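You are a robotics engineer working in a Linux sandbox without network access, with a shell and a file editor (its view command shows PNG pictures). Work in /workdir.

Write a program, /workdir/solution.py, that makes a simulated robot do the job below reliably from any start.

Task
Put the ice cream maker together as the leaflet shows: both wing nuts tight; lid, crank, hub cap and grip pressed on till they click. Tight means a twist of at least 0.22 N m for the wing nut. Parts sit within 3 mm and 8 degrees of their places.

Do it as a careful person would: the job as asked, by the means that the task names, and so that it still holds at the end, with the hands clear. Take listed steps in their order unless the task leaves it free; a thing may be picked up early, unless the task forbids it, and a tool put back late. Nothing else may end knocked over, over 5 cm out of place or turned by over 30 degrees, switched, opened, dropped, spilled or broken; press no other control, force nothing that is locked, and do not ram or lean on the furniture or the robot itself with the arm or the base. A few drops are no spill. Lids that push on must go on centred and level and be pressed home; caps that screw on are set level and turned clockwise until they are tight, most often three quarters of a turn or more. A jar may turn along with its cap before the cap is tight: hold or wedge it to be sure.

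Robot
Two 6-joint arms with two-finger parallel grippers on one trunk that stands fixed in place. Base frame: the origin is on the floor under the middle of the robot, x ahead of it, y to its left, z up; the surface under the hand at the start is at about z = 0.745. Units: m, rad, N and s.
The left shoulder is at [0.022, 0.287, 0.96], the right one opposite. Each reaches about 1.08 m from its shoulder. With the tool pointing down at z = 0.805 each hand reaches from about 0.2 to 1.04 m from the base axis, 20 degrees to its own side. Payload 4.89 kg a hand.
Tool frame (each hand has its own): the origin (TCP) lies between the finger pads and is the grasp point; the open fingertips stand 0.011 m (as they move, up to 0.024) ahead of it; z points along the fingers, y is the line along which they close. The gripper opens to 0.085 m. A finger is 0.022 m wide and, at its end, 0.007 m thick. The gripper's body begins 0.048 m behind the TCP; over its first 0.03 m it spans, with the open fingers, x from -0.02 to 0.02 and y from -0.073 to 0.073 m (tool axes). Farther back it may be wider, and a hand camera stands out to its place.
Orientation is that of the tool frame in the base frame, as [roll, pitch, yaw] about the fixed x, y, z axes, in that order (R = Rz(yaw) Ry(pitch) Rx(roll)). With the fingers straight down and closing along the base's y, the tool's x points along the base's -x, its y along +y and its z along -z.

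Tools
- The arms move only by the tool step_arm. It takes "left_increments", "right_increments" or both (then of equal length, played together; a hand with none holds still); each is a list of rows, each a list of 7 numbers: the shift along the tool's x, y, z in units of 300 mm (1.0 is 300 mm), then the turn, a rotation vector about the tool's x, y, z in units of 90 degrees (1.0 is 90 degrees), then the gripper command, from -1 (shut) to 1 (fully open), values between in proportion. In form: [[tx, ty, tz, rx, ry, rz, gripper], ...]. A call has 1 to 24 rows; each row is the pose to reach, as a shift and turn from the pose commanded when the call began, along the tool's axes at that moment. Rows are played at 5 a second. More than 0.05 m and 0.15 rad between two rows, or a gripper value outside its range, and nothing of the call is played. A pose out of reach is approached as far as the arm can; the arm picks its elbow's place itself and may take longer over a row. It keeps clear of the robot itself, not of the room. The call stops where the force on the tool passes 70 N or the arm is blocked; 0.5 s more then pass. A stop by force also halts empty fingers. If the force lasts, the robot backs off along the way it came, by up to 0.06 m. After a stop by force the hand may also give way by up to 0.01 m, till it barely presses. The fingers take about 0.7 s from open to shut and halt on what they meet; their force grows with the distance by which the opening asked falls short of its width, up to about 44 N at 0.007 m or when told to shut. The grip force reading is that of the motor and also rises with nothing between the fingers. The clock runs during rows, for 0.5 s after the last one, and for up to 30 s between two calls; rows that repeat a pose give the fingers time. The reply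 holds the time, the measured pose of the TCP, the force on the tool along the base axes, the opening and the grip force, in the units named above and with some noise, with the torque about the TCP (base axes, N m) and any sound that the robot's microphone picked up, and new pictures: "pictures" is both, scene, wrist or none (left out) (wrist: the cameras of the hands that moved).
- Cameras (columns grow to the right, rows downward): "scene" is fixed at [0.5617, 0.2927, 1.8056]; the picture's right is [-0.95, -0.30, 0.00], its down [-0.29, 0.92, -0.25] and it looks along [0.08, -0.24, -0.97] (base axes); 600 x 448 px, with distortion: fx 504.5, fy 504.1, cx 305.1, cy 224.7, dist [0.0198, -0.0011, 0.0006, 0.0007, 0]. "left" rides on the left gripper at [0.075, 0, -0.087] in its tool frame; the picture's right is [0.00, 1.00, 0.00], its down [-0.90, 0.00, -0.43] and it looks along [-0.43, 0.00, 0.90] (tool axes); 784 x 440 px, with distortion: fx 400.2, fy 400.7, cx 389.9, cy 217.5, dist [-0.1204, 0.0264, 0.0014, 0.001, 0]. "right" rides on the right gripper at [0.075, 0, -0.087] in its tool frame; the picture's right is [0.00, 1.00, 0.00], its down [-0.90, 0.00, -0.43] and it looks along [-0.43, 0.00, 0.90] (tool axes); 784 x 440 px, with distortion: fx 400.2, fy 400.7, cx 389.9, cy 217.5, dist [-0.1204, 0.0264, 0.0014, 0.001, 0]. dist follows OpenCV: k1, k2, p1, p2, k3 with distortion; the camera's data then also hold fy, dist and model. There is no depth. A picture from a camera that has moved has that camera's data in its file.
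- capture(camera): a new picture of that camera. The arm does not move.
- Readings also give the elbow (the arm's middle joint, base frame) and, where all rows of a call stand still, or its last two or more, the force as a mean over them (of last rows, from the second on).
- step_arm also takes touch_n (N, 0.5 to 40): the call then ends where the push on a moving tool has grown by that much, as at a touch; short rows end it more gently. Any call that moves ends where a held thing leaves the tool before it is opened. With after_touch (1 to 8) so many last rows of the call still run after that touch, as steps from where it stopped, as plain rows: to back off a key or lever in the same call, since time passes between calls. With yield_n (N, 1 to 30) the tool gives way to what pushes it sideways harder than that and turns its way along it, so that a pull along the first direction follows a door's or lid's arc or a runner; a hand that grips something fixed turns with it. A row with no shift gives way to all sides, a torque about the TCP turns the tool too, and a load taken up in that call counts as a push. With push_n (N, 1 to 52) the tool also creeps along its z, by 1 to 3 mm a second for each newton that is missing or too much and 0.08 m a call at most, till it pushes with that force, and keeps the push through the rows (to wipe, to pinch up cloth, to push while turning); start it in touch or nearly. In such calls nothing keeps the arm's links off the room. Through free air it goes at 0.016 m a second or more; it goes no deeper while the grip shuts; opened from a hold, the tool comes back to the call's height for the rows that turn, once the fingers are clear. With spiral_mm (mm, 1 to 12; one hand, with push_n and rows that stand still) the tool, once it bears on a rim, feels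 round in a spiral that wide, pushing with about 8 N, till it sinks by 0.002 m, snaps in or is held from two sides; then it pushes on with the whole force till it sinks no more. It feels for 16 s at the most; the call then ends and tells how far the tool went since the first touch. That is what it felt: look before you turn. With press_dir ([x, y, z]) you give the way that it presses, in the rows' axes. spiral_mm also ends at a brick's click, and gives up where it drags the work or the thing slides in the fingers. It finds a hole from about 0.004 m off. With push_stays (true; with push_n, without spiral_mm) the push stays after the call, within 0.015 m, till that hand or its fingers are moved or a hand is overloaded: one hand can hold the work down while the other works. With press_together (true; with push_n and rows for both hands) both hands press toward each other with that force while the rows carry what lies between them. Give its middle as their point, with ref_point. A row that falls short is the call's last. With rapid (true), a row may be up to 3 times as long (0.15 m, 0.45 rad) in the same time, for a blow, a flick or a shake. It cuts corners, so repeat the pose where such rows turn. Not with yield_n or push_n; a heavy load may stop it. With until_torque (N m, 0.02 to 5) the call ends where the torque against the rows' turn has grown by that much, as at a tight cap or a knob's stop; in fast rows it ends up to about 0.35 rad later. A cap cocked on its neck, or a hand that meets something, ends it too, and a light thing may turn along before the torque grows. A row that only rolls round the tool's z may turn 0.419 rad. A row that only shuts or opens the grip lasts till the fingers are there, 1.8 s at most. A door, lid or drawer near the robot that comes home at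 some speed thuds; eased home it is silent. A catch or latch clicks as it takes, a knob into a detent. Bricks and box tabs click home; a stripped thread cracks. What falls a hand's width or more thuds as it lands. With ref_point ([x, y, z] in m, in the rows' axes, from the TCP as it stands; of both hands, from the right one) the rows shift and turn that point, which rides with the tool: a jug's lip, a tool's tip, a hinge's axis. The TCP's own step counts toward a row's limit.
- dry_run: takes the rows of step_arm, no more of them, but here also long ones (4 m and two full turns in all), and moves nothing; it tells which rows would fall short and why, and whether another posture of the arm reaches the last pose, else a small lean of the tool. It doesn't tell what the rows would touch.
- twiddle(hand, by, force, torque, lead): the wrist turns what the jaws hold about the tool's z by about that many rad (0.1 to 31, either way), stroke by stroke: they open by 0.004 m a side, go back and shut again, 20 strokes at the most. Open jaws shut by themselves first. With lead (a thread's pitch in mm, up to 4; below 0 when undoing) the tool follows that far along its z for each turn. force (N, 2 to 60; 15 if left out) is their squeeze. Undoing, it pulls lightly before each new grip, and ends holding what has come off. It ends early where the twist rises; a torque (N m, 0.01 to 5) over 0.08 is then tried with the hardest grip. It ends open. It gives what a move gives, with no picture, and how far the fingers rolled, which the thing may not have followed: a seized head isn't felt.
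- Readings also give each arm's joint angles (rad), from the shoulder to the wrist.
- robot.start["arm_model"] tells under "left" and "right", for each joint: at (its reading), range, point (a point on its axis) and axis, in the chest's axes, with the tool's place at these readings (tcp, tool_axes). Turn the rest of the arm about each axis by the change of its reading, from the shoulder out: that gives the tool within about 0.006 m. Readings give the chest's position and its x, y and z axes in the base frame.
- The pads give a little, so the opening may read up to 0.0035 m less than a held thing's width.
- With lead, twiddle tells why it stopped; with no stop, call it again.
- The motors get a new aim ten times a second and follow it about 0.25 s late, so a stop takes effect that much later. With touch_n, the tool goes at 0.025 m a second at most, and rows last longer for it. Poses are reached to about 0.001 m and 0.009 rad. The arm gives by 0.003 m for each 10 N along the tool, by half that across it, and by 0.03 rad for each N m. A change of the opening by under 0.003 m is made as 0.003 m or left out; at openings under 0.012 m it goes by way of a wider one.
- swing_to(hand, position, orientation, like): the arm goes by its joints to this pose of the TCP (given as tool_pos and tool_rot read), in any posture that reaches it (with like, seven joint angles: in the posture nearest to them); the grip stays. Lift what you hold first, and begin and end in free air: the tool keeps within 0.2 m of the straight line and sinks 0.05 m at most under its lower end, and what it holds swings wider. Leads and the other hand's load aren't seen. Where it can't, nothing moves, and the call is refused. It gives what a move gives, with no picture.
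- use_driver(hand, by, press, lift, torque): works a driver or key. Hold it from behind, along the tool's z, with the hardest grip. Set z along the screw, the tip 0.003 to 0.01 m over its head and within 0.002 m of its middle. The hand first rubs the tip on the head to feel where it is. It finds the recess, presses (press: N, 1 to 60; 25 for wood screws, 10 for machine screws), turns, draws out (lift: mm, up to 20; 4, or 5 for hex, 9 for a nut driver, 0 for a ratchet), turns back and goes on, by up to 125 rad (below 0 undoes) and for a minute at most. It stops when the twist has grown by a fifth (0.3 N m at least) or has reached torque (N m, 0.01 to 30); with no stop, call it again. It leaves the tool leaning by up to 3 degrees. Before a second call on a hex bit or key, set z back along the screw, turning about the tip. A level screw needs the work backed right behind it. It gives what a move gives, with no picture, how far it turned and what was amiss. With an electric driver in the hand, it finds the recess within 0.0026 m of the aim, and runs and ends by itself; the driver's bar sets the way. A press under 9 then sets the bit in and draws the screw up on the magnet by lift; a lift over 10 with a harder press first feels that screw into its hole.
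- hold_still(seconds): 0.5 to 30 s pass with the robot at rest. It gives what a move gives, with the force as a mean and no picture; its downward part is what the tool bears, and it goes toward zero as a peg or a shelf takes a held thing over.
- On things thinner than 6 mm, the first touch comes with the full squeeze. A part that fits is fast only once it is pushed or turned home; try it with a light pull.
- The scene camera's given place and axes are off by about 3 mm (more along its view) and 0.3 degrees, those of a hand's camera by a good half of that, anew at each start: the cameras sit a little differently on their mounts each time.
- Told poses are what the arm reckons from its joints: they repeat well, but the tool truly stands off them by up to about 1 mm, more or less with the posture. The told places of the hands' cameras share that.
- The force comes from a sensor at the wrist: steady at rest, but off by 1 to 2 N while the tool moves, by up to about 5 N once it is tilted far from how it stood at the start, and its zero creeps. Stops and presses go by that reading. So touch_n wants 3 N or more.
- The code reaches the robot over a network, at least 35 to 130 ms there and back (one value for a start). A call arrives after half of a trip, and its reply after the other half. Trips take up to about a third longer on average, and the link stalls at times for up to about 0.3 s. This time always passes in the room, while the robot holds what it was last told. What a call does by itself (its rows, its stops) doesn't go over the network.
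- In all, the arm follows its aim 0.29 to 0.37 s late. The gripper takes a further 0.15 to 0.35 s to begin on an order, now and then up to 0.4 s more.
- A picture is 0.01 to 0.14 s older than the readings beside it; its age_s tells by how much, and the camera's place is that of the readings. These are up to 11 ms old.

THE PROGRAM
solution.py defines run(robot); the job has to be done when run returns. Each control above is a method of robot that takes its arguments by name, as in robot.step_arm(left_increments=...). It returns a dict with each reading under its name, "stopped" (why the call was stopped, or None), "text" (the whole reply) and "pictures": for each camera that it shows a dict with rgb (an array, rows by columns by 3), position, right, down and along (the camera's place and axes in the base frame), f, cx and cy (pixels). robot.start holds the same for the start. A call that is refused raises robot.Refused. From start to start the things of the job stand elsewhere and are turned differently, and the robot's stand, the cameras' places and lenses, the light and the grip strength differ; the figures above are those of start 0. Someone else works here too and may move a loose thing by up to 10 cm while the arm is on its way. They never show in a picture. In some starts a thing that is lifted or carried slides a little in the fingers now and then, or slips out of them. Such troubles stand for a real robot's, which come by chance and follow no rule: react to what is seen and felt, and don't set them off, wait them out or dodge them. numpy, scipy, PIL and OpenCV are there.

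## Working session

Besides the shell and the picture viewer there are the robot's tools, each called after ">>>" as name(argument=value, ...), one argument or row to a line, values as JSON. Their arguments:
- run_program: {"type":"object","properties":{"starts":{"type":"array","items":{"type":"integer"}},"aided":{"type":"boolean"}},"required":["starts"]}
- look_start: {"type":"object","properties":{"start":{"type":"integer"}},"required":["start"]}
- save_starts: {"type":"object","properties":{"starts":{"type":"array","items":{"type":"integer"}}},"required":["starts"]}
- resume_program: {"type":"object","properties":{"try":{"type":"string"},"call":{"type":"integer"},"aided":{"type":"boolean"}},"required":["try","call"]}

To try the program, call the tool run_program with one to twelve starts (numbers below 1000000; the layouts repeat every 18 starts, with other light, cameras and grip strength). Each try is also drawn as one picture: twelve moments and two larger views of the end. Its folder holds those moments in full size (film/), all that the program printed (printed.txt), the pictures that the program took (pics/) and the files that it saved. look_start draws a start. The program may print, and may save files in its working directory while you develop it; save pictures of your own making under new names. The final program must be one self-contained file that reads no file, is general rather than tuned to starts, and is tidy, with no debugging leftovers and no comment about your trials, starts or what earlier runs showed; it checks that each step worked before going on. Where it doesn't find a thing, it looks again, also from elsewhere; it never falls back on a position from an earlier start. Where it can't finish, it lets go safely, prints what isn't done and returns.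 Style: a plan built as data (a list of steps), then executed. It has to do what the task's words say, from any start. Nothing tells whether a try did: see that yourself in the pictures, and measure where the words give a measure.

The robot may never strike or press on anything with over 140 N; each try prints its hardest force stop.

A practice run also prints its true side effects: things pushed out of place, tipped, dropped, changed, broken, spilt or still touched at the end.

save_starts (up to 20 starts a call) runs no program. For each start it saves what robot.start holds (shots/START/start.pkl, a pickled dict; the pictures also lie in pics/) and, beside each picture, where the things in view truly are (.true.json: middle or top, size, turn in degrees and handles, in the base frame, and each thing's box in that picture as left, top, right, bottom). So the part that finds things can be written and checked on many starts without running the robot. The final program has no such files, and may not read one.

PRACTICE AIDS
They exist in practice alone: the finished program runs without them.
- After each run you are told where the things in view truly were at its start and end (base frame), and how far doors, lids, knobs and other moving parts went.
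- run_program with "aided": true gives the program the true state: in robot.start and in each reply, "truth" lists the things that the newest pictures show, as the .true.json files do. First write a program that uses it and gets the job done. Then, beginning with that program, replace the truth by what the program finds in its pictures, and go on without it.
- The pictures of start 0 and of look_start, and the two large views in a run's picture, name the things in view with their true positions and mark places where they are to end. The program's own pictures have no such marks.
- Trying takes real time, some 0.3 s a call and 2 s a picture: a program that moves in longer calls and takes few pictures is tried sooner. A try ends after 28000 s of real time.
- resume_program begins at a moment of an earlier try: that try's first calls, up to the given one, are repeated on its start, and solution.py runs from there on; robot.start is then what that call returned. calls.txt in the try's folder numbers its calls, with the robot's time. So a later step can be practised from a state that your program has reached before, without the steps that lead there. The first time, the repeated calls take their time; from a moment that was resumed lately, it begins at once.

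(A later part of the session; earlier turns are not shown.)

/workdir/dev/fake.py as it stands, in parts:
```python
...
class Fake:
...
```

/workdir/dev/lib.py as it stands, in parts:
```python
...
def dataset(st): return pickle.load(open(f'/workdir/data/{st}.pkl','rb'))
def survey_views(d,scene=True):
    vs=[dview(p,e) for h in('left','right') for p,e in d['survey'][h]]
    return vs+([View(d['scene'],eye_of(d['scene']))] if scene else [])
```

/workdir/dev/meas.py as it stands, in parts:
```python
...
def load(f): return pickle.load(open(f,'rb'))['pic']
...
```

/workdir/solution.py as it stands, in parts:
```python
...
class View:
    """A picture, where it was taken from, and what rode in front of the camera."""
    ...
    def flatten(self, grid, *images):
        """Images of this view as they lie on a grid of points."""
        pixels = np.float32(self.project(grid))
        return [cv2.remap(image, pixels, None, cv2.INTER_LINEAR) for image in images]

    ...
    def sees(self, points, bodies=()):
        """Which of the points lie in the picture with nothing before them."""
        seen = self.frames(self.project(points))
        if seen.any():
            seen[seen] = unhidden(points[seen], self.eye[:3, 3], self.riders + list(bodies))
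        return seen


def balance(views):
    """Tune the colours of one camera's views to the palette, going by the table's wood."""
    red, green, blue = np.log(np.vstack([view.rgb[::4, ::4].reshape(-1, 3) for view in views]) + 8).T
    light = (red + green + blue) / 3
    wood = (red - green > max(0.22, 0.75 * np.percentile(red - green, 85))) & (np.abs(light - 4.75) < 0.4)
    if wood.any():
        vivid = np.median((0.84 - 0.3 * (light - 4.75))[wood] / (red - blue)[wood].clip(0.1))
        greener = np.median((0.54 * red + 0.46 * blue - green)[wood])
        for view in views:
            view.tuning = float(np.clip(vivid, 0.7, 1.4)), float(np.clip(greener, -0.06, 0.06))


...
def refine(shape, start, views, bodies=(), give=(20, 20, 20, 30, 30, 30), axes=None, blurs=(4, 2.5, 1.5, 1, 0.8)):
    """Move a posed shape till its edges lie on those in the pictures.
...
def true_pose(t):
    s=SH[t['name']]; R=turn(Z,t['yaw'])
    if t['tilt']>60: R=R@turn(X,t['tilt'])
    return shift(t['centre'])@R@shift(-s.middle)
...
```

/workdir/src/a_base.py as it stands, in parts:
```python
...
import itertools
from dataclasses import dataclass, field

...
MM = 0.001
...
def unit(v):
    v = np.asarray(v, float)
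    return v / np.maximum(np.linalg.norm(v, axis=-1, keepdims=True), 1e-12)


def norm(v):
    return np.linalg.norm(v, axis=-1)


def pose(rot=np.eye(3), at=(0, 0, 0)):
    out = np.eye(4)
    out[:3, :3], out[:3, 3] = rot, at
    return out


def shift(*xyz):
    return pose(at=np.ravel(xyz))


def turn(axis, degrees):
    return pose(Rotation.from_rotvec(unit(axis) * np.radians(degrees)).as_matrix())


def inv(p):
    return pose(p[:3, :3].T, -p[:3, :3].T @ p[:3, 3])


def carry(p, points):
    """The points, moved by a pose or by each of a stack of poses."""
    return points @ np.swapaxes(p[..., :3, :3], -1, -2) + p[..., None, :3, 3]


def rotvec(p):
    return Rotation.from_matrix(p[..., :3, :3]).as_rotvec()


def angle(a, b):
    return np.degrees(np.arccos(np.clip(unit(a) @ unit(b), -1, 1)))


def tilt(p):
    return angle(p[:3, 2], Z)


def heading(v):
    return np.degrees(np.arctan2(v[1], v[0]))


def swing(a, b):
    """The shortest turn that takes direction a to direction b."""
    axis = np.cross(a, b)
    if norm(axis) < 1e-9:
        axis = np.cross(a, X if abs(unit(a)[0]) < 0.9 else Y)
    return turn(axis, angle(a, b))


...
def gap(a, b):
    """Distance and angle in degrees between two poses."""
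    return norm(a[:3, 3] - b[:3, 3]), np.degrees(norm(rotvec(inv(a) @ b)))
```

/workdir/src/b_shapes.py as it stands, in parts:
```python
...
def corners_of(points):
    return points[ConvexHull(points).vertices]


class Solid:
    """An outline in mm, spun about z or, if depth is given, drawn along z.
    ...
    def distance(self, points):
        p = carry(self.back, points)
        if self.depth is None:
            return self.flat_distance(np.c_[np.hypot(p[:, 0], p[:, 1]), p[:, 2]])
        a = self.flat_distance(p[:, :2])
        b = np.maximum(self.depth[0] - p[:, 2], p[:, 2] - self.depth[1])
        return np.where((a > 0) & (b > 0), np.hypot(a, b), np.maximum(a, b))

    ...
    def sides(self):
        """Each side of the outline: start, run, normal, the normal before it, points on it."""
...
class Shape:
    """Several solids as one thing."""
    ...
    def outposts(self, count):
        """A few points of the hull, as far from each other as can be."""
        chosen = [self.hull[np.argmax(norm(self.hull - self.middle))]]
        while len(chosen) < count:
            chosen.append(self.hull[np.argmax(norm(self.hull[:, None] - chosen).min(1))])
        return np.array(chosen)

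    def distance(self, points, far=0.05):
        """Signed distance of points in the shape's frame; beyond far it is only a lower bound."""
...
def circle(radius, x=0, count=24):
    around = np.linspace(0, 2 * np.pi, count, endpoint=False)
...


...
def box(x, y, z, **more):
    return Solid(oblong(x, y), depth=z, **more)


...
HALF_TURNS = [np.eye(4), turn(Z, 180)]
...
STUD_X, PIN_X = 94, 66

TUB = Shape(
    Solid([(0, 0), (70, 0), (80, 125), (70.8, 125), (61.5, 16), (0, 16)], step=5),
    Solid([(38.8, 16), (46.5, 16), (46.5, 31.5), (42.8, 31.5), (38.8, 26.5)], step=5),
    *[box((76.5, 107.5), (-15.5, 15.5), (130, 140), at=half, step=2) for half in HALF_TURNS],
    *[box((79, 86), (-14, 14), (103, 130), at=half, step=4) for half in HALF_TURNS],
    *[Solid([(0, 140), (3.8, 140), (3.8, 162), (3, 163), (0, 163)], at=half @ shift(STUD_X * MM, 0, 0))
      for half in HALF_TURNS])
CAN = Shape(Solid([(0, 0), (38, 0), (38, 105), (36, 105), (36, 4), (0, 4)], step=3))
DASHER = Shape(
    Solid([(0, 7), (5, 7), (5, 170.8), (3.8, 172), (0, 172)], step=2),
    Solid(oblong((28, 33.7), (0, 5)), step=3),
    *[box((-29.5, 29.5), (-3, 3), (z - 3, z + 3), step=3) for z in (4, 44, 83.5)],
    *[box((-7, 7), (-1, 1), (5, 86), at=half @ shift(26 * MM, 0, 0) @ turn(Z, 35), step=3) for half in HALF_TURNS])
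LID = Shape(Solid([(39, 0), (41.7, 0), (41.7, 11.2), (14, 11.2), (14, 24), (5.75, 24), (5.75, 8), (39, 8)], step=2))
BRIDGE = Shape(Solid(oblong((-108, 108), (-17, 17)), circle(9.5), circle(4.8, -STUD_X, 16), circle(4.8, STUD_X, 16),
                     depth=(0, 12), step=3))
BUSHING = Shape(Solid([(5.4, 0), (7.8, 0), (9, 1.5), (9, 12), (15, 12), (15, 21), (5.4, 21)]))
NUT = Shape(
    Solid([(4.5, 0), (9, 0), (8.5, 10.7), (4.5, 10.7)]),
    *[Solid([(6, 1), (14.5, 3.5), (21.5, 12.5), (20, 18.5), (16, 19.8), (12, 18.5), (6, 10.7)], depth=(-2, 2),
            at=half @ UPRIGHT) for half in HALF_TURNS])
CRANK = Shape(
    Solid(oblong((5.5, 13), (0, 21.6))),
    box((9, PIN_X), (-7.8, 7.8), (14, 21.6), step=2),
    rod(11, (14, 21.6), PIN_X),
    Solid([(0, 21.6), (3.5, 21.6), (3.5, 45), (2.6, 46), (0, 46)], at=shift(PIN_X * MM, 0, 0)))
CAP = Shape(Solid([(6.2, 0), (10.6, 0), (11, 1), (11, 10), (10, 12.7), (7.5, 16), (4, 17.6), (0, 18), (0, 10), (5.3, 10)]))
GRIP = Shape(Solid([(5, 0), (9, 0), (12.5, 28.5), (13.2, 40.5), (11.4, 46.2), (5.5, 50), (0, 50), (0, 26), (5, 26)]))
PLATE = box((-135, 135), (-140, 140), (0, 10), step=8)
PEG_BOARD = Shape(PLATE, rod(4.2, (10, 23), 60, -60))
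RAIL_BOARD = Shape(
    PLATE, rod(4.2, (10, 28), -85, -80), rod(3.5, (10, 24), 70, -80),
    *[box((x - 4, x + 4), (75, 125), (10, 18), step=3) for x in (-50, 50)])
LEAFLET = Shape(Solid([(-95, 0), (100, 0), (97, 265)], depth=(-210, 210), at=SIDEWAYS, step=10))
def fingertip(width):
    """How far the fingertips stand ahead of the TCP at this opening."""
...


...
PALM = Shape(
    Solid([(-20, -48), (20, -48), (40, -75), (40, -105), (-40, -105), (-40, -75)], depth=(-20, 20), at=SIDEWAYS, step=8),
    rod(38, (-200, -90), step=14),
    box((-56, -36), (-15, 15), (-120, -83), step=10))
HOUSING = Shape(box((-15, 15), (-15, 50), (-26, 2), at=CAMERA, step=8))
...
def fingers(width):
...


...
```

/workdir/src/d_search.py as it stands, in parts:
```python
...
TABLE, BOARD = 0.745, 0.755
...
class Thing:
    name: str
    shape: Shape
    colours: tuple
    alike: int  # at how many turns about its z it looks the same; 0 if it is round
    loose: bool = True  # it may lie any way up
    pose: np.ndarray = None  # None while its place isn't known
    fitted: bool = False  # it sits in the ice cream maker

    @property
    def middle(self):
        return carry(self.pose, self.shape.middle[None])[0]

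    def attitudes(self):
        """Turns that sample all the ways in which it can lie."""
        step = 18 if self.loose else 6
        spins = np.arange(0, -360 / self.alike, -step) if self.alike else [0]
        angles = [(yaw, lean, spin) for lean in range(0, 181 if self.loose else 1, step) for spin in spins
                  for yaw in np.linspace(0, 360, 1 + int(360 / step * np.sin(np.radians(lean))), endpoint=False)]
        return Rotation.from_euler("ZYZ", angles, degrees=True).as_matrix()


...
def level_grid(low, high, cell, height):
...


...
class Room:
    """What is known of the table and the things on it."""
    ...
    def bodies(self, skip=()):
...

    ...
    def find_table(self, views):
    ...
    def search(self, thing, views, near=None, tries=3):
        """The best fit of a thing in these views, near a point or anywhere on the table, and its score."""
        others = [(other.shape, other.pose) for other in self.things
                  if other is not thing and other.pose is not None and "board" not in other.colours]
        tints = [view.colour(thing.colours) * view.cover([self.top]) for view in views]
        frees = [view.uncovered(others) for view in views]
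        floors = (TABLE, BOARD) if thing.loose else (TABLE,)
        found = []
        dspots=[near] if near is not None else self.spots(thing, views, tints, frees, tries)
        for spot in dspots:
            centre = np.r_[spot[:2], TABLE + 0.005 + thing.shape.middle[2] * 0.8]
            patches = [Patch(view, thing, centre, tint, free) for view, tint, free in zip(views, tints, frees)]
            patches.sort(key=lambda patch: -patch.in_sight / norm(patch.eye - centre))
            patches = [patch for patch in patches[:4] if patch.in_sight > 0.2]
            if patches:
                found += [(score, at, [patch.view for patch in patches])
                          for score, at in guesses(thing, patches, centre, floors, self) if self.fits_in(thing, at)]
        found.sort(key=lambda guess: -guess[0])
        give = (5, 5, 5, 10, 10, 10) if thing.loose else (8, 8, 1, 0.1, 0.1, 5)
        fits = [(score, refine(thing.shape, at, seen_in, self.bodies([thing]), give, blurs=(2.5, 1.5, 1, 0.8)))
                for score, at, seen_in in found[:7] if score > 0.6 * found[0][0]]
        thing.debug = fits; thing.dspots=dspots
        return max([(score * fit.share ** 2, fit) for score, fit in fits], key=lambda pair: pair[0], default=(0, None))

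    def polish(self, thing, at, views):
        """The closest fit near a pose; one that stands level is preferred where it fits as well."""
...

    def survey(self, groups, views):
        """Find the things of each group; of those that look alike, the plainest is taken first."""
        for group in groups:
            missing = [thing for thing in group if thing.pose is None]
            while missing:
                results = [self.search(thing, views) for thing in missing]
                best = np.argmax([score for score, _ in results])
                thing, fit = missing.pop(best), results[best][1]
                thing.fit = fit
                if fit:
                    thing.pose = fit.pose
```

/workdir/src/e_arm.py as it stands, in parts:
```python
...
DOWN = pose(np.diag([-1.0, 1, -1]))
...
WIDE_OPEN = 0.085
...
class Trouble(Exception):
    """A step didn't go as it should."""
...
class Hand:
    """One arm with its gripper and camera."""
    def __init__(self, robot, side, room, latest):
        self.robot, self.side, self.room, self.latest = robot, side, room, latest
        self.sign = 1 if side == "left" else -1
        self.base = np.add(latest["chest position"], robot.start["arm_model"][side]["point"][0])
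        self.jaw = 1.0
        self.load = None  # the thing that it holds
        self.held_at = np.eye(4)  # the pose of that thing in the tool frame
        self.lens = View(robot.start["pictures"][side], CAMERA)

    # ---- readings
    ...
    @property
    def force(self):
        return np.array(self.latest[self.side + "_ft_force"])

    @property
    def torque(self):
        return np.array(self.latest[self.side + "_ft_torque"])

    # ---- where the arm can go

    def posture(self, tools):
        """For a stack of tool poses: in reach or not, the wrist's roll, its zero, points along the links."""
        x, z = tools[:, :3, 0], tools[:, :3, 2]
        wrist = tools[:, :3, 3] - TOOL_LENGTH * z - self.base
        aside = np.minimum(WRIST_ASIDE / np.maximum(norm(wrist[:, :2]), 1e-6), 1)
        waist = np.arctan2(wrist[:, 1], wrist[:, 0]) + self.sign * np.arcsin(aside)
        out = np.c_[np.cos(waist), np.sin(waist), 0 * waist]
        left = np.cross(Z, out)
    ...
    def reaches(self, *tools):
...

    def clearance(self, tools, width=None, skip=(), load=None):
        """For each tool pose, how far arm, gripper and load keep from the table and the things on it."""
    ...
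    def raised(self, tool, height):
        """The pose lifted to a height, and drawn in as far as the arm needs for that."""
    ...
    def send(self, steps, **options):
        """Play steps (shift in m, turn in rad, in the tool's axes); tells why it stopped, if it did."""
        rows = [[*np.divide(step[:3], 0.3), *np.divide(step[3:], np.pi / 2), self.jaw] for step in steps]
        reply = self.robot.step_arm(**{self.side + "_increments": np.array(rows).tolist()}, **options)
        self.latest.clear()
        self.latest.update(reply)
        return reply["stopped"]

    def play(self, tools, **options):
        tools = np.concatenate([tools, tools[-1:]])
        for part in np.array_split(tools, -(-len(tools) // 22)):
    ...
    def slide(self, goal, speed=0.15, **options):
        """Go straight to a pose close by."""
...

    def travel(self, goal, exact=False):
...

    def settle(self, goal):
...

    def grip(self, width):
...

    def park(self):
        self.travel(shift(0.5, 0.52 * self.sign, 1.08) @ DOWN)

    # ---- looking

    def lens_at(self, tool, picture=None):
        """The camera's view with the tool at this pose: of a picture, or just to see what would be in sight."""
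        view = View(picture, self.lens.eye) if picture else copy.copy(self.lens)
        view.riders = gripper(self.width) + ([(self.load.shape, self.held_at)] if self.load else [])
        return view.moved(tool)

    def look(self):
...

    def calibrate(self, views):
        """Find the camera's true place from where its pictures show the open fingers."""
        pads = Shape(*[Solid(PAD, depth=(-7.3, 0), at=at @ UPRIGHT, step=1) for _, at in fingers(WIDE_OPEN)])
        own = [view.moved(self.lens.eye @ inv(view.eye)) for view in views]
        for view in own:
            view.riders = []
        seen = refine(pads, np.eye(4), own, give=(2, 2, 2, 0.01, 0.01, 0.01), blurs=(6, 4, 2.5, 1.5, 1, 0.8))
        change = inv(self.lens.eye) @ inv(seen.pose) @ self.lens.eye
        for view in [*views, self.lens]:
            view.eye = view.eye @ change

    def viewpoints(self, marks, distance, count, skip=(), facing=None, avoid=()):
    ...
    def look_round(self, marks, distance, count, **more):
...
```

View /workdir/v/a.png

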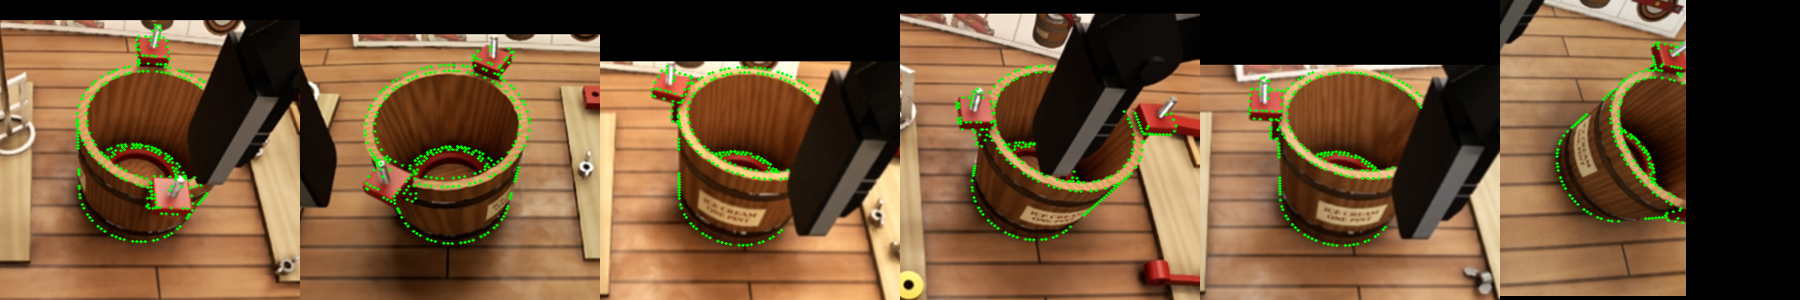

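```bash
cd /workdir && python - <<'EOF'
import re
p='src/d_search.py'; s=open(p).read()
s=s.replace('''        dspots=[near] if near is not None else self.spots(thing, views, tints, frees, tries)
        for spot in dspots:
''','''        for spot in [near] if near is not None else self.spots(thing, views, tints, frees, tries):
''').replace('''        thing.debug = fits; thing.dspots=dspots
''','').replace('''                thing.fit = fit
''','')
s=s.replace('''    loose: bool = True  # it may lie any way up
    pose: np.ndarray = None  # None while its place isn't known
    fitted: bool = False  # it sits in the ice cream maker

''','''    pinches: tuple = ()  # where the fingers can take it; the first is the one to fit it by
    plain: float = 0.42  # the share of its edges that must show before a fit is believed
    pose: np.ndarray = None  # None while its place isn't known
    fitted: bool = False  # it sits in the ice cream maker

    @property
    def loose(self):
        return bool(self.pinches)

''')
s=s.replace('''    def survey(self, groups, views):''','''    def free_spots(self, thing, radius):
        """Points on the table or a board with flat, empty room all round."""
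        disc = np.c_[np.vstack([circle(radius * k, count=16) for k in (1, 0.66, 0.33)]), np.full(48, 0.012)]
        rim, out = np.float32(self.top[:, :2]), []
        for floor in (TABLE, BOARD):
            grid = level_grid((0.5, -0.5), (0.9, 0.55), 0.025, floor).reshape(-1, 3)
            flat = np.abs(self.distance(grid[:, None] + disc, [thing]) - 0.012).max(1) < 1.5 * MM
            out += [point for point in grid[flat] if cv2.pointPolygonTest(rim, tuple(point[:2]), True) > radius + 0.04]
        return np.reshape(out, (-1, 3))

    def survey(self, groups, views):''')
s+='''

def label_side(at, views):
    """The tub's pose, turned so that its label is on its -y side."""
    around = np.radians([-15, -8, 0, 8, 15, -50, -42, 42, 50])
    normals = np.c_[np.sin(around), -np.cos(around), 0 * around]
    points = np.array([(71.5 + 0.08 * z) * normals + z * Z for z in (45, 55, 65)]) * MM
    votes = [0, 0]
    for (k, half), view in itertools.product(enumerate(HALF_TURNS), views):
        places = carry(at @ half, points)
        facing = unit(view.eye[:3, 3] - places) @ (at @ half)[:3, :3] * normals
        seen = (facing.sum(-1) > 0.25) & view.sees(places.reshape(-1, 3)).reshape(3, -1)
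        if seen[:, :5].sum() > 7 and seen[:, 5:].sum() > 2:
            blue = np.log(view.flatten(places, view.rgb)[0][..., 2] + 8)
            votes[k] += np.median(blue[:, :5][seen[:, :5]]) - np.median(blue[:, 5:][seen[:, 5:]]) - 0.45
    return at @ HALF_TURNS[np.argmax(votes)]
'''
open(p,'w').write(s)

p='src/e_arm.py'; s=open(p).read()
s=s.replace("view = View(picture, self.lens.eye) if picture else copy.copy(self.lens)","view = View(picture, self.lens.eye, tuning=self.lens.tuning) if picture else copy.copy(self.lens)")
s=s.replace('''        for view in [*views, self.lens]:
            view.eye = view.eye @ change
''','''        balance(views)
        self.lens.tuning = views[0].tuning
        for view in [*views, self.lens]:
            view.eye = view.eye @ change
''').replace('''"""Find the camera's true place from where its pictures show the open fingers."""''','''"""Find the camera's true place from where its pictures show the open fingers, and its colour cast."""''')
s=s.replace('''    # ---- where the arm can go
''','''    @property
    def roll(self):
        return self.posture(self.tool[None])[1][0]

    # ---- where the arm can go
''')
s=s.replace('''        self.latest.update(reply)
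        return reply["stopped"]
''','''        self.latest.update(reply)
        if self.load and self.jaw < -0.99 and self.width < self.held_width - 2.5 * MM:
            raise Trouble(f"the {self.load.name} slipped out of the fingers")
        return reply["stopped"]
''')
s=s.replace('''        self.held_at = np.eye(4)  # the pose of that thing in the tool frame
''','''        self.held_at = np.eye(4)  # the pose of that thing in the tool frame
        self.held_width = 0.0
''')
s=s.replace('''    def park(self):
        self.travel(shift(0.5, 0.52 * self.sign, 1.08) @ DOWN)
''','''    def park(self):
        goal = shift(0.5, 0.52 * self.sign, 1.08) @ DOWN
        if gap(self.tool, goal)[0] > 0.02:
            self.travel(goal)
''')
open(p,'w').write(s)
EOF
cat > src/f_grasp.py <<'EOF'


# ---------------------------------------------------------------- ways to hold a part

ANY_SPIN, ALONG_Y, ALONG_X = tuple(range(0, 360, 15)), (0, 180), (90, 270)


@dataclass
class Pinch:
    """A place on a part, in mm in its own frame, at which the fingers can take it."""
    at: tuple
    width: float
    bite: float  # how far the fingertips reach past it
    spins: tuple = ANY_SPIN  # degrees about the part's z from its y to the line along which they close
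    leans: tuple = (0,)  # degrees about that line by which the tool may lean while the part is fitted


@dataclass
class Hold:
    """One way to hold a part."""
    pinch: Pinch
    at: np.ndarray  # the part's pose in the tool frame
    cost: float
    opening: float = WIDE_OPEN
    goal: np.ndarray = None  # the pose that the part is carried to


def holds(pinch, leans, asides=(0,)):
    for spin, lean, aside in itertools.product(pinch.spins, leans, asides):
        bite = 3 if aside else pinch.bite
        tool = (shift(np.multiply(pinch.at, MM)) @ turn(Z, spin) @ DOWN @ turn(Y, lean)
                @ shift(aside * MM, 0, bite * MM - fingertip(pinch.width * MM)))
        yield Hold(pinch, inv(tool), abs(aside) / 2)


def strain(hand, tools):
    """How awkward each tool pose is; endless where it's out of reach or in the table."""
    good, roll = hand.posture(tools)[:2]
    good &= (tools[:, 2, :3] @ gripper_corners().T).min(1) + tools[:, 2, 3] > TABLE + 0.004
    leans = np.degrees(np.arccos(np.clip(-tools[:, 2, 2], -1, 1)))
    return np.where(good & (leans < 80), (leans / 30) ** 2 + (roll / 2.5) ** 2, np.inf)


@functools.lru_cache(maxsize=None)
def gripper_corners():
    return corners_of(np.vstack([PALM.hull, HOUSING.hull]))


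def crowding(clearance, least=0.3 * MM):
    return np.inf if clearance < least else max(0, 5 - clearance / MM) * 0.8


def room_to_take(hand, thing, hold):
    """Set the opening with which the fingers come down best round a part, and tell what that costs."""
    tool, width = thing.pose @ inv(hold.at), hold.pinch.width * MM
    way = [tool @ shift(0, 0, -back) for back in (0.003, 0.015, 0.03, 0.05)]
    if not hand.reaches(*way, shift(0, 0, 0.04) @ tool) or hand.clearance([tool], width, [thing])[0] < 0.3 * MM:
        return np.inf
    best = np.inf
    for spare, cost in ((24, 0), (16, 0.3), (10, 1), (6, 2)):
        opening = min(width + spare * MM, WIDE_OPEN)
        cost += crowding(hand.clearance(way, opening).min())
        if cost < best:
            best, hold.opening = cost, opening
        if best < 1:
            break
    return best


def best_hold(hand, thing, choices, goals, goal_costs, rise):
    """The easiest way to take a part and bring it to one of the goals from a height; None if there is none."""
    taking = strain(hand, np.array([thing.pose @ inv(hold.at) for hold in choices])) + [hold.cost for hold in choices]
    choices, taking = [hold for hold, cost in zip(choices, taking) if cost < np.inf], taking[taking < np.inf]
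    if not choices or not len(goals):
        return None
    tools = goals[None] @ np.array([inv(hold.at) for hold in choices])[:, None]
    placing = np.maximum(*[strain(hand, (shift(0, 0, up) @ tools).reshape(-1, 4, 4)) for up in (0, rise)])
    costs = taking[:, None] + placing.reshape(len(choices), -1) + goal_costs
    best, least, taken = None, np.inf, {}
    for _ in range(200):
        k, g = np.unravel_index(np.argmin(costs), costs.shape)
        hold, cost = choices[k], costs[k, g]
        if cost >= least:
            break
        if k not in taken:
            taken[k] = room_to_take(hand, thing, hold)
            costs[k] += taken[k]
            continue
        costs[k, g] = np.inf
        way = [shift(0, 0, up) @ tools[k, g] for up in (0.004, 0.015, 0.03)]
        cost += crowding(hand.clearance(way, min(hold.pinch.width * MM + 0.012, WIDE_OPEN), [thing]).min())
        if cost < least:
            best, least = replace(hold, goal=goals[g], cost=cost), cost
    return best


def resting_goals(room, thing, up):
    """Poses on free, flat spots in which to set a part down, and their costs: the more upright, the better.

    up is the direction in the part's frame that points up now.
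    """
    shape, lean = thing.shape, angle(up, Z)
    spots = room.free_spots(thing, min(shape.radius, 0.06) + 0.03 if shape is not BRIDGE else 0.12)
    costs = 8 * norm(spots - thing.middle) + 8 * norm(spots[:, :2] - (0.68, np.sign(thing.middle[1]) * 0.25))
    chosen = []
    for k in np.argsort(costs):
        if len(chosen) < 5 and all(norm(spots[k] - spots[other]) > 0.07 for other in chosen):
            chosen.append(k)
    goals, goal_costs = [], []
    for target, cost in [(0, 0), (25, 15), (lean, 60)] + [(90, 30)] * (lean > 115):
        leaning = swing((turn(np.cross(Z, up) + 1e-9 * X, target))[:3, 2], Z)
        if shape is CRANK and target == 0:
            leaning = turn(Y, 12)
        points = carry(leaning, shape.hull)
        leaning = shift(-np.r_[carry(leaning, shape.middle[None])[0, :2], points[:, 2].min()]) @ leaning
        for k, yaw in itertools.product(chosen, range(0, 360, 30)):
            goals.append(shift(spots[k]) @ turn(Z, yaw) @ leaning)
            goal_costs.append(cost + costs[k])
    return np.array(goals), np.array(goal_costs)
EOF
sed -i 's/from dataclasses import dataclass, field/from dataclasses import dataclass, replace/' src/a_base.py
python - <<'EOF'
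p='/workdir/src/b_shapes.py'; s=open(p).read()
s=s.replace('''TUB = Shape(
''','''EARS = [box((76.5, 107.5), (-15.5, 15.5), (130, 140), at=half, step=2) for half in HALF_TURNS]
BOLTS = [Solid([(0, 140), (3.8, 140), (3.8, 162), (3, 163), (0, 163)], at=half @ shift(STUD_X * MM, 0, 0))
         for half in HALF_TURNS]
TUB = Shape(
''').replace('''    *[box((76.5, 107.5), (-15.5, 15.5), (130, 140), at=half, step=2) for half in HALF_TURNS],
    *[box((79, 86), (-14, 14), (103, 130), at=half, step=4) for half in HALF_TURNS],
    *[Solid([(0, 140), (3.8, 140), (3.8, 162), (3, 163), (0, 163)], at=half @ shift(STUD_X * MM, 0, 0))
      for half in HALF_TURNS])
''','''    *[box((79, 86), (-14, 14), (103, 130), at=half, step=4) for half in HALF_TURNS], *EARS, *BOLTS)
''').replace('''PLATE = box(''','''STUDS, FORE_STUD, HIND_STUD = Shape(*EARS, *BOLTS), Shape(BOLTS[0]), Shape(BOLTS[1])
SHAFT = Shape(Solid([(0, 100), (5, 100), (5, 170.8), (3.8, 172), (0, 172)]))
PIN = Shape(*CRANK.solids[2:])
PLATE = box(''')
open(p,'w').write(s)
EOF
cat > src/g_job.py <<'EOF'


# ---------------------------------------------------------------- the job

SURVEY = ((0.5, 0.1), (0.66, 0.1), (0.82, 0.14), (0.82, 0.42), (0.66, 0.42), (0.5, 0.42))
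LEANS = (0, 15, -15, 30, -30)


def things():
    """All that stands on the table, in groups that look alike, in the order in which they are sought."""
    nut = (Pinch((0, 0, 16), 4, 3.5, ALONG_Y), Pinch((0, 0, 14), 43, 4, ALONG_X))
    return [
        [Thing("leaflet", LEAFLET, ("steel",), 2)],
        [Thing("tub", TUB, ("walnut", "red"), 2)],
        [Thing("right board", RAIL_BOARD, ("board",), 2)],
        [Thing("left board", PEG_BOARD, ("board",), 2)],
        [Thing("bridge", BRIDGE, ("red",), 2, (Pinch((0, 0, 6), 34, 4, ALONG_Y, LEANS),)),
         Thing("crank", CRANK, ("red",), 1, (Pinch((0, 0, 12), 26, 8, ALONG_Y, LEANS), Pinch((PIN_X, 0, 37), 7, 4, ALONG_X)))],
        [Thing("dasher", DASHER, ("steel",), 2, (Pinch((0, 0, 152), 10, 12, leans=LEANS), Pinch((0, 0, 115), 10, 8))),
         Thing("lid", LID, ("steel",), 0, (Pinch((0, 0, 18), 28, 5, leans=LEANS[:3]),)),
         Thing("can", CAN, ("steel",), 0, (Pinch((0, 0, 92), 76, 12, leans=LEANS),))],
        [Thing("bushing", BUSHING, ("brass",), 0, (Pinch((0, 0, 16.5), 30, 3.5), Pinch((0, 0, 5), 18, 4))),
         Thing("hub cap", CAP, ("brass",), 0, (Pinch((0, 0, 6.5), 22, 3.5),), 0.5)],
        [Thing("grip", GRIP, ("walnut",), 0, (Pinch((0, 0, 36), 26.4, 11, leans=LEANS),), 0.5)],
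        [Thing("first wing nut", NUT, ("steel",), 2, nut, 0.36)],
        [Thing("second wing nut", NUT, ("steel",), 2, nut, 0.36)],
    ]


@dataclass
class Step:
    """One part and where it goes; lengths in mm."""
    part: str
    host: str  # the thing that it goes into or onto
    guide: Shape  # the piece of the host to aim at
    seat: tuple  # x and z of its place in the host's frame
    entry: float  # how far above that place it can first meet anything
    finish: str = "lay"  # "lay", "click" or "screw"
    centred_by: str = None  # a second thing that it has to meet, lower down


class Job:
    def __init__(self, robot):
        self.robot, self.latest, self.groups = robot, dict(robot.start), things()
        self.room = Room([thing for group in self.groups for thing in group])
        self.named = {thing.name: thing for thing in self.room.things}
        self.tub = self.named["tub"]
        self.hands = [Hand(robot, side, self.room, self.latest) for side in ("left", "right")]
        self.sweeps = 0

    def use(self, hand):
        """Get the other hand out of this one's way."""
        for other in self.hands:
            if other is not hand:
                other.park()
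        return hand

    def hands_for(self, thing):
        return sorted(self.hands, key=lambda hand: norm((thing.middle - hand.base)[:2]))

    # ---- finding and measuring

    def sweep(self, hand):
        """Pictures of one side of the table; each sweep takes them from other places."""
        yaw, (dx, dz) = (0, 35, -35)[self.sweeps % 3], ((0, 0), (0.04, -0.04), (-0.04, -0.02))[self.sweeps % 3]
        self.use(hand).grip(WIDE_OPEN)
        views = []
        for x, y in SURVEY:
            tool = hand.raised(shift(x + dx, 0.02 + y * hand.sign, 1.08 + dz) @ turn(Z, yaw * hand.sign) @ DOWN, 0)
            hand.travel(tool)
            views.append(hand.look())
        return views

    def survey(self):
        views = []
        for hand in self.hands:
            views += self.sweep(hand)
            if not self.sweeps:
                hand.calibrate(views[-len(SURVEY):])
        self.sweeps += 1
        self.room.find_table(views)
        self.room.survey(self.groups[:4], views)
        right, left = self.named["right board"], self.named["left board"]
        if right.pose is not None and left.pose is not None and right.middle[1] > left.middle[1]:
            right.pose, left.pose = left.pose, right.pose
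        for board in (right, left):
            if board.pose is not None and board.pose[1, 0] > 0:
                board.pose = board.pose @ turn(Z, 180)
        if self.tub.pose is not None and not any(thing.fitted for thing in self.room.things):
            self.tub.pose = label_side(self.tub.pose, views)
        self.room.survey(self.groups[4:], views)

    def locate(self, thing):
        """Measure from close by how a loose part lies; look farther afield if it isn't there."""
        earlier = []
        for attempt in range(6):
            if thing.pose is None:
                self.survey()
                if thing.pose is None:
                    continue
            hand = self.use(self.hands_for(thing)[0])
            marks = carry(thing.pose, thing.shape.outposts(20))
            marks[:, 2] = np.maximum(marks[:, 2], BOARD + 0.005)
            views = hand.look_round(marks, 0.16 + thing.shape.radius, 3, skip=[thing], avoid=earlier,
                                    facing=heading(thing.middle - hand.base))
            fit = self.room.search(thing, views, near=thing.middle)[1]
            fit = fit and self.room.polish(thing, fit.pose, views)
            if fit and fit.share > thing.plain and min(fit.shares) > 0.6 * thing.plain:
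                thing.pose = fit.pose
                return
            fit = self.room.search(thing, views)[1]
            thing.pose = fit.pose if fit and attempt % 3 < 2 else None
            earlier = views
        raise Trouble(f"the {thing.name} can't be found")

    def follow_tub(self, views):
        """Measure the tub again, and move what sits in it along with it."""
        tub = self.tub
        fit = refine(TUB, tub.pose, views, self.room.bodies([tub]), (4, 4, 0.3, 0.03, 0.03, 2), tub.pose)
        if fit.share < 0.33:
            return False
        change = fit.pose @ inv(tub.pose)
        for thing in self.room.things:
            if thing is tub or thing.fitted:
                thing.pose = change @ thing.pose
        return True

    def seat(self, step):
        """The pose in which a step's part is to end."""
        host = self.named[step.host]
        at = carry(host.pose, np.array([[step.seat[0], 0, step.seat[1]]]) * MM)[0]
        return shift(at) @ turn(Z, heading(self.tub.pose[:3, 0]))

    def sight(self, step, views):
        """Measure where the piece stands that a step's part is to go on."""
        host = self.named[step.host]
        give = (1.5, 1.5, 0.2, 0.01, 0.01, 0.7 if step.guide is STUDS else 0.01)
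        fit = refine(step.guide, host.pose, views, self.room.bodies(), give, blurs=(3, 2, 1.3, 1, 0.8))
        if fit.share > 0.3 and max(fit.seen) > 0.2:
            host.pose = fit.pose
        return fit

    def inspect(self, hand, step, count=3):
        """Pictures of a step's place from several sides."""
        guide = carry(self.named[step.host].pose, step.guide.hull)
        top = guide[:, 2].max() if step.guide is not TUB else TABLE + 0.14
        radius = max(norm((guide - guide.mean(0))[:, :2]).max(), 0.02)
        marks = np.c_[guide.mean(0)[:2] + circle(radius, count=12), np.full(12, top + 0.004)]
        for _ in range(3):
            views = hand.look_round(marks, 0.15 + radius, count, skip=self.room.things[4:] * (top < 0.9),
                                    facing=heading(marks.mean(0) - hand.base))
            if self.follow_tub(views):
                return views
        raise Trouble("the tub isn't where it was")

    def gauge(self, hand, hold, view, sure=True):
        """Measure from a picture how the part sits in the fingers."""
        thing, tool = hand.load, view.eye @ inv(hand.lens.eye)
        bare = copy.copy(view)
        bare.riders = view.riders[:-1]
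        pivot = tool @ shift(carry(hand.held_at, np.array([hold.pinch.at]) * MM)[0])
        give = (1.5, 0.3, 1.5, 0.5, 1.5 if sure else 5, 0.5)
        best = refine(thing.shape, tool @ hand.held_at, [bare], self.room.bodies(), give, pivot, (3, 2, 1.3, 1, 0.8))
        for dx, dz, lean in ((0, 4, 0), (0, 8, 0), (4, 2, 0), (-4, 2, 0), (0, 2, 8), (0, 2, -8)):
            start = pivot @ shift(dx * MM, 0, dz * MM) @ turn(Y, lean) @ inv(pivot) @ tool @ hand.held_at
            fit = refine(thing.shape, start, [bare], self.room.bodies(), (3, 0.3, 3, 0.5, 6, 0.5), pivot)
            if fit.share > best.share + 0.08:
                best = fit
        hand.held_at = inv(tool) @ best.pose
        return best

    # ---- handling

    def take(self, hand, thing, hold):
        tool = thing.pose @ inv(hold.at)
        self.use(hand).grip(hold.opening)
        hand.travel(tool @ shift(0, 0, -0.05))
        fit = refine(thing.shape, thing.pose, [hand.look()], self.room.bodies([thing]), (1, 1, 0.3, 0.5, 0.5, 1),
                     blurs=(2, 1.3, 0.8))
        if fit.seen[0] > 0.3 and fit.share < 0.55 * thing.plain:
            raise Trouble(f"the {thing.name} has moved")
        hand.settle(tool @ shift(0, 0, -0.025))
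        hand.slide(tool, 0.04, touch_n=6)
        if gap(hand.tool, tool)[0] > 0.003:
            raise Trouble(f"the fingers met something on their way to the {thing.name}")
        hand.grip(0)
        if abs(hand.width - hold.pinch.width * MM) > 0.003:
            raise Trouble(f"the fingers didn't close on the {thing.name} as they should")
        hand.load, hand.held_at, hand.held_width, thing.pose = thing, hold.at, hand.width, None
        hand.slide(shift(0, 0, 0.035) @ hand.tool, 0.06)

    def let_go(self, hand, rise=0.03):
        """Open the fingers a little and draw them back."""
        thing, hand.load = hand.load, None
        if thing:
            thing.pose = hand.tool @ hand.held_at
        hand.grip(hand.width + 0.012)
        hand.slide(hand.tool @ shift(0, 0, -rise), 0.08)

    def set_down(self, hand, hold):
        """Put the held part on its resting spot."""
        hand.travel(shift(0, 0, 0.02) @ hold.goal @ inv(hand.held_at))
        self.gauge(hand, hold, hand.look(), sure=False)
        tool = hold.goal @ inv(hand.held_at)
        hand.settle(shift(0, 0, 0.012) @ tool)
        hand.slide(shift(0, 0, -0.005) @ tool, 0.012, touch_n=3)
        self.let_go(hand, 0.045)

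    def fetch(self, step):
        """Take a step's part so that it can be fitted, standing it up first if need be."""
        thing = self.named[step.part]
        for _ in range(6):
            self.locate(thing)
            if not thing.alike:
                thing.pose = thing.pose @ turn(Z, heading(thing.pose[2, :2]))
            spins = range(0, 360, 15 if step.finish == "screw" or not thing.alike else 360 // thing.alike)
            goals = np.array([self.seat(step) @ turn(Z, spin) for spin in spins])
            if tilt(thing.pose) < 25:
                for hand in self.hands_for(thing):
                    choices = list(holds(thing.pinches[0], thing.pinches[0].leans))
                    hold = best_hold(hand, thing, choices, goals, 0, (step.entry + 15) * MM)
                    if hold:
                        self.take(hand, thing, hold)
                        return hand, hold
            hand = self.hands_for(thing)[0]
            choices = [hold for pinch in thing.pinches for hold in holds(pinch, range(-170, 181, 10), (0, 5, -5))]
            hold = best_hold(hand, thing, choices, *resting_goals(self.room, thing, thing.pose[2, :3]), 0.03)
            if not hold:
                raise Trouble(f"the fingers can't get at the {thing.name}")
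            self.take(hand, thing, hold)
            self.set_down(hand, hold)
        raise Trouble(f"the {thing.name} won't stand")

    def bear_down(self, hand, newtons, rows=4, **options):
        down = (-hand.tool[2, :3]).tolist()
        return hand.send(np.zeros((rows, 6)), push_n=newtons, press_dir=down, **options)

    def height(self, hand, step):
        """How far the held part is above its place."""
        return (hand.tool @ hand.held_at)[2, 3] - self.seat(step)[2, 3]

    def insert(self, hand, hold, step):
        """Bring the held part over its place, and lower it by touch."""
        def tool_at(height, centre=None):
            at = self.seat(step)[:3, 3] + height * MM * Z
            if centre:
                at[:2] = self.named[centre].pose[:2, 3]
            return pose((turn(Z, heading(self.tub.pose[:3, 0])) @ spin)[:3, :3], at) @ inv(hand.held_at)

        spin = turn(Z, heading(hold.goal[:3, 0]) - heading(self.tub.pose[:3, 0]))
        hand.travel(tool_at(step.entry + 12))
        view = hand.look()
        self.gauge(hand, hold, view)
        view.riders[-1] = hand.load.shape, hand.tool @ hand.held_at
        self.sight(step, [view])
        hand.slide(tool_at(step.entry + 4))
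        hand.settle(tool_at(step.entry + 4))
        stages = [(step.entry - 8, None), (16, step.centred_by)] * bool(step.centred_by) + [(-3, step.centred_by)]
        for height, centre in stages:
            goal = tool_at(height, centre)
            for attempt in range(4):
                if not hand.slide(goal, 0.025, touch_n=4) or self.height(hand, step) < 0.005:
                    break
                if attempt == 3:
                    raise Trouble(f"the {step.part} won't go into its place")
                self.bear_down(hand, 10, spiral_mm=4)
                if self.height(hand, step) < max(height, 5) * MM:
                    break
                goal[:2, 3] = hand.tool[:2, 3]

    def lay(self, hand, hold, step):
        if self.height(hand, step) > 1.5 * MM:
            self.bear_down(hand, 12, 8)

    def click(self, hand, hold, step):
        for newtons in (20, 35, 50):
            self.bear_down(hand, newtons, 10)
            if "snap" in str(self.latest.get("heard")):
                return
        raise Trouble(f"the {step.part} didn't click")

    def screw(self, hand, hold, step):
        pass

    def check(self, hand, step):
        thing = self.named[step.part]
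        views = self.inspect(hand, step, 2)
        fit = refine(thing.shape, thing.pose, views, self.room.bodies([thing]), (2, 2, 2, 2, 2, 5))
        return fit

    def fit(self, step):
        thing = self.named[step.part]
        hand = self.use(self.hands_for(thing)[0] if thing.pose is not None else self.hands[0])
        self.sight(step, self.inspect(hand, step))
        hand, hold = self.fetch(step)
        self.insert(hand, hold, step)
        getattr(self, step.finish)(hand, hold, step)
        self.let_go(hand, 0.03 + step.entry * MM * bool(step.centred_by or step.entry < 60))
        thing.pose = pose(turn(Z, heading(thing.pose[:3, 0]))[:3, :3], np.r_[thing.pose[:2, 3], self.seat(step)[2, 3]])
        thing.fitted = True
        self.check(hand, step)

    def recover(self):
        for hand in self.hands:
            if hand.load or hand.tool[2, 3] < 1:
                self.let_go(hand, 0.05)


PLAN = [
    Step("can", "tub", TUB, (0, 16), 135),
    Step("dasher", "can", CAN, (0, 4), 101),
    Step("lid", "dasher", SHAFT, (0, 93), 79, "click", "can"),
    Step("bridge", "tub", STUDS, (0, 140), 52),
    Step("bushing", "dasher", SHAFT, (0, 120), 52, "lay", "bridge"),
    Step("first wing nut", "tub", FORE_STUD, (STUD_X, 152), 11, "screw"),
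    Step("second wing nut", "tub", HIND_STUD, (-STUD_X, 152), 11, "screw"),
    Step("crank", "dasher", SHAFT, (0, 141), 31, "click"),
    Step("hub cap", "dasher", SHAFT, (0, 162.6), 10, "click"),
    Step("grip", "crank", PIN, (PIN_X, 21.6), 24.5, "click"),
]


def run(robot):
    job = Job(robot)
    job.survey()
    for step in PLAN:
        for attempt in range(3):
            try:
                job.fit(step)
                break
            except Trouble as trouble:
                print(f"{step.part}: {trouble}")
                job.recover()
                if job.named[step.part].fitted:
                    break
        else:
            return
    for hand in job.hands:
        hand.park()
EOF
cat > dev/tail.py <<'EOF'


# ================= development logging
import pickle, traceback, time
np.set_printoptions(precision=1, suppress=True, linewidth=200)
_log=open('log.txt','w'); _print=print
def log(*a): _log.write(' '.join(map(str,a))+'\n'); _log.flush()
def print(*a): log('PRINT',*a); _print(*a)
_TN={'tub':'ice cream maker tub','can':'cream can','dasher':'dasher','bridge':'freezer bridge','bushing':'shaft bushing','lid':'cream can lid','first wing nut':'wing nut','second wing nut':'wing nut','crank':'freezer crank','hub cap':'hub cap','grip':'crank grip'}
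class Spy:
    def __init__(s,r): s.r=r; s.start=r.start; s.Refused=r.Refused; s.truth=[]; s.n=0; s.t=0; s.pics=[]
    def __getattr__(s,name):
        def call(**k):
            s.n+=1; r=getattr(s.r,name)(**k)
            if name=='capture':
                if r.get('truth'): s.truth=r['truth']
                return r
            s.t=r['time_s']; h=k.get('hand') or ('left' if 'left_increments' in k else 'right')
            opts={a:b for a,b in k.items() if 'increments' not in a and a!='press_dir'}
            extra={a[:28]:str(b)[:90] for a,b in r.items() if not a.startswith(('left_','right_','chest','stopped')) and a not in('text','pictures','time_s','truth')}
            rows=k.get(h+'_increments',[])
            if opts or extra or r['stopped'] or len(rows)==1:
                log(f"   #{s.n} t={s.t} {h[0]} n={len(rows)} p={np.array(r[h+'_tool_pos'])*1000} F={r[h+'_ft_force']} Mz={r[h+'_ft_torque'][2]} w={r[h+'_gripper_width']*1000:.1f}",opts or '',(r['stopped'] or '')[14:70].split(': ')[-1],extra or '')
            return r
        return call
def _err(name,shape,at):
    ts=[t for t in _spy.truth if t['name']==_TN.get(name)]
    if at is None: return 'none'
    c=carry(at,shape.middle[None])[0]; out=f"c={c*1000} yaw={heading(at[:3,0]):.0f} tilt={tilt(at):.1f}"
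    if ts:
        t=min(ts,key=lambda t:norm(c-t['centre'])); out+=f" ERR={(c-t['centre'])*1000} true yaw={t['yaw']} tilt={t['tilt']}"
    return out
def _fit(f): return f"share={f.share:.2f} {np.array(f.shares)*100} seen={np.array(f.seen)*100}" if f else 'nofit'
def _wrap(cls,name,after=None,before=None):
    f=getattr(cls,name)
    def g(self,*a,**k):
        pre=before(self,*a,**k) if before else None
        r=f(self,*a,**k)
        if after: after(self,r,pre,*a,**k)
        return r
    setattr(cls,name,g)
_wrap(Job,'survey',lambda j,r,p:log('survey t',_spy.t,[(t.name,None if t.pose is None else (t.middle*1000).round().tolist()) for t in j.room.things],'tub yaw',j.tub.pose is not None and heading(j.tub.pose[:3,0])))
_wrap(Room,'polish',lambda j,r,p,t,at,v:log(f' polish #{_spy.n}',t.name,_fit(r),_err(t.name,t.shape,r.pose)))
_wrap(Job,'sight',lambda j,r,p,st,v:log(f' sight #{_spy.n}',st.host,_fit(r),'moved',(j.seat(st)[:3,3]-p[:3,3])*1000,_err(st.host,j.named[st.host].shape,j.named[st.host].pose)),lambda j,st,v:j.seat(st))
_wrap(Job,'follow_tub',lambda j,r,p,v:log(f' tub #{_spy.n}',r,'moved',(j.tub.pose-p)[:3,3]*1000,f"{heading(j.tub.pose[:3,0])-heading(p[:3,0]):.2f}"),lambda j,v:j.tub.pose)
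_wrap(Job,'gauge',lambda j,r,p,h,hold,v,**k:log(f' gauge #{_spy.n}',_fit(r),'shift',(carry(h.held_at,np.array([hold.pinch.at])*MM)-carry(p,np.array([hold.pinch.at])*MM))[0]*1000,'turn',np.degrees(rotvec(h.held_at@inv(p))),_err(h.load.name,h.load.shape,r.pose)),lambda j,h,*a,**k:h.held_at)
_wrap(Job,'take',None,lambda j,h,t,hold:log(f' take #{_spy.n}',h.side,t.name,hold.pinch.at,f'open={hold.opening*1000:.0f} cost={hold.cost:.1f} lean {180-tilt(t.pose@inv(hold.at)):.0f}->{180-tilt(hold.goal@inv(hold.at)):.0f} goal tilt {tilt(hold.goal):.0f}',hold.goal[:3,3]*1000))
_wrap(Job,'fit',None,lambda j,st:log(f'STEP {st.part} t={_spy.t} #{_spy.n}'))
_wrap(Job,'insert',lambda j,r,p,h,hold,st:log(f' inserted h={j.height(h,st)*1000:.1f}'))
_wrap(Job,'check',lambda j,r,p,h,st:log(f' check #{_spy.n}',_fit(r),'off',(r.pose[:3,3]-j.seat(st)[:3,3])*1000,_err(st.part,j.named[st.part].shape,r.pose)))
_views=[]
def _seen(h,v,p): _views.append(dict(n=_spy.n,side=h.side,eye=v.eye,tool=h.tool,width=h.width,tuning=v.tuning,lens=h.lens.eye,load=h.load and h.load.name,held=h.held_at,truth=_spy.truth,poses={t.name:t.pose for t in h.room.things},top=h.room.top))
_wrap(Hand,'look',_seen)
_run=run
def run(robot):
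    global _spy
    _spy=Spy(robot); t0=time.time()
    try: _run(_spy)
    except Exception: log(traceback.format_exc()); _print(traceback.format_exc()[-400:])
    finally: log('END t',_spy.t,'real',round(time.time()-t0)); pickle.dump(_views,open('views.pkl','wb'))
EOF
cat > dev/build.sh <<'EOF'
#!/bin/bash
cd /workdir; cat src/[a-z]_*.py "$@" > solution.py; python -c "import ast;ast.parse(open('solution.py').read())" && wc -l solution.py
EOF
chmod +x dev/build.sh
cat > dev/p1.py <<'EOF'
"""plan every step offline from the poses seen earlier"""
from fake import *
NM={'ice cream maker leaflet':'leaflet','ice cream maker tub':'tub','second ice cream maker parts board':'right board','first ice cream maker parts board':'left board','freezer bridge':'bridge','dasher':'dasher','cream can lid':'lid','cream can':'can','freezer crank':'crank','shaft bushing':'bushing','hub cap':'hub cap','crank grip':'grip','wing nut':'first wing nut','wing nut 2':'second wing nut'}
def setup(st):
    job=Job(Fake(st)); d=dataset(st+18); vs=survey_views(d,False); balance(vs[:6]); balance(vs[6:]); job.room.find_table(vs)
    P=pickle.load(open(f'/tmp/poses{st+18}.pkl','rb')); P.update(pickle.load(open(f'/tmp/close{st}.pkl','rb')))
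    for k,v in P.items(): job.named[NM[k]].pose=v
    for k in ('right board','left board'): job.named[k].pose=true_pose(d['truth'][[a for a,b in NM.items() if b==k][0]])
    t=job.tub; t.pose=label_side(t.pose,vs); ty=d['truth']['ice cream maker tub']['yaw']
    if abs((heading(t.pose[:3,0])-ty+180)%360-180)>5: print('LABEL wrong',st)
    job.boards=[d['truth'][k]['yaw'] for k in NM if 'board' in k]
    return job
if __name__=='__main__':
  for st in map(int,sys.argv[1:]):
    job=setup(st); out=[]; t0=time.time()
    job.locate=lambda thing:None
    job.gauge=lambda *a,**k:None
    def take(hand,thing,hold):
        out.append(f"{hand.side[0]}{thing.name.split()[-1][:3]}({tilt(thing.pose):.0f}>{tilt(hold.goal):.0f} L{180-tilt(thing.pose@inv(hold.at)):.0f}>{180-tilt(hold.goal@inv(hold.at)):.0f} o{hold.opening*1000-hold.pinch.width:.0f} c{hold.cost:.0f})" if hold.cost>4.5 or tilt(thing.pose)>25 else '.')
        tool=thing.pose@inv(hold.at); job.use(hand).grip(hold.opening); hand.travel(tool@shift(0,0,-0.05)); hand.slide(tool); hand.grip(hold.pinch.width*MM)
        hand.load,hand.held_at,thing.pose=thing,hold.at,None; hand.slide(shift(0,0,0.035)@hand.tool)
    job.take=take; job.follow_tub=lambda v:True
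    for step in PLAN:
        thing=job.named[step.part]
        try:
            hand=job.use(job.hands_for(thing)[0]); job.inspect(hand,step)
            hand,hold=job.fetch(step)
            hand.travel(shift(0,0,(step.entry+12)*MM)@hold.goal@inv(hold.at)); hand.slide(hold.goal@inv(hold.at)); job.let_go(hand,0.03+step.entry*MM*bool(step.centred_by or step.entry<60))
        except Trouble as e:
            out.append(f'!!{step.part}: {e}'); thing.pose=job.seat(step)
            for h in job.hands: h.load=None; h.slide(shift(0,0,0.1)@h.tool)
        thing.fitted=True
    print(st,job.boards,f"{time.time()-t0:.0f}s t={job.latest['time_s']}",' '.join(out))
EOF
ls /tmp/poses*.pkl /tmp/close*.pkl | wc -l; timeout 500 python dev/p1.py 23
```

```text
36Traceback (most recent call last):
  File "/workdir/dev/p1.py", line 26, in <module>
    hand=job.use(job.hands_for(thing)[0]); job.inspect(hand,step)
                                           ~~~~~~~~~~~^^^^^^^^^^^
  File "/workdir/src/g_job.py", line 150, in inspect
    views = hand.look_round(marks, 0.15 + radius, count, skip=self.room.things[4:] * (top < 0.9),
                                                              ~~~~~~~~~~~~~~~~~~~~~^~~~~~~~~~~~~
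TypeError: can't multiply sequence by non-int of type 'numpy.bool'
```

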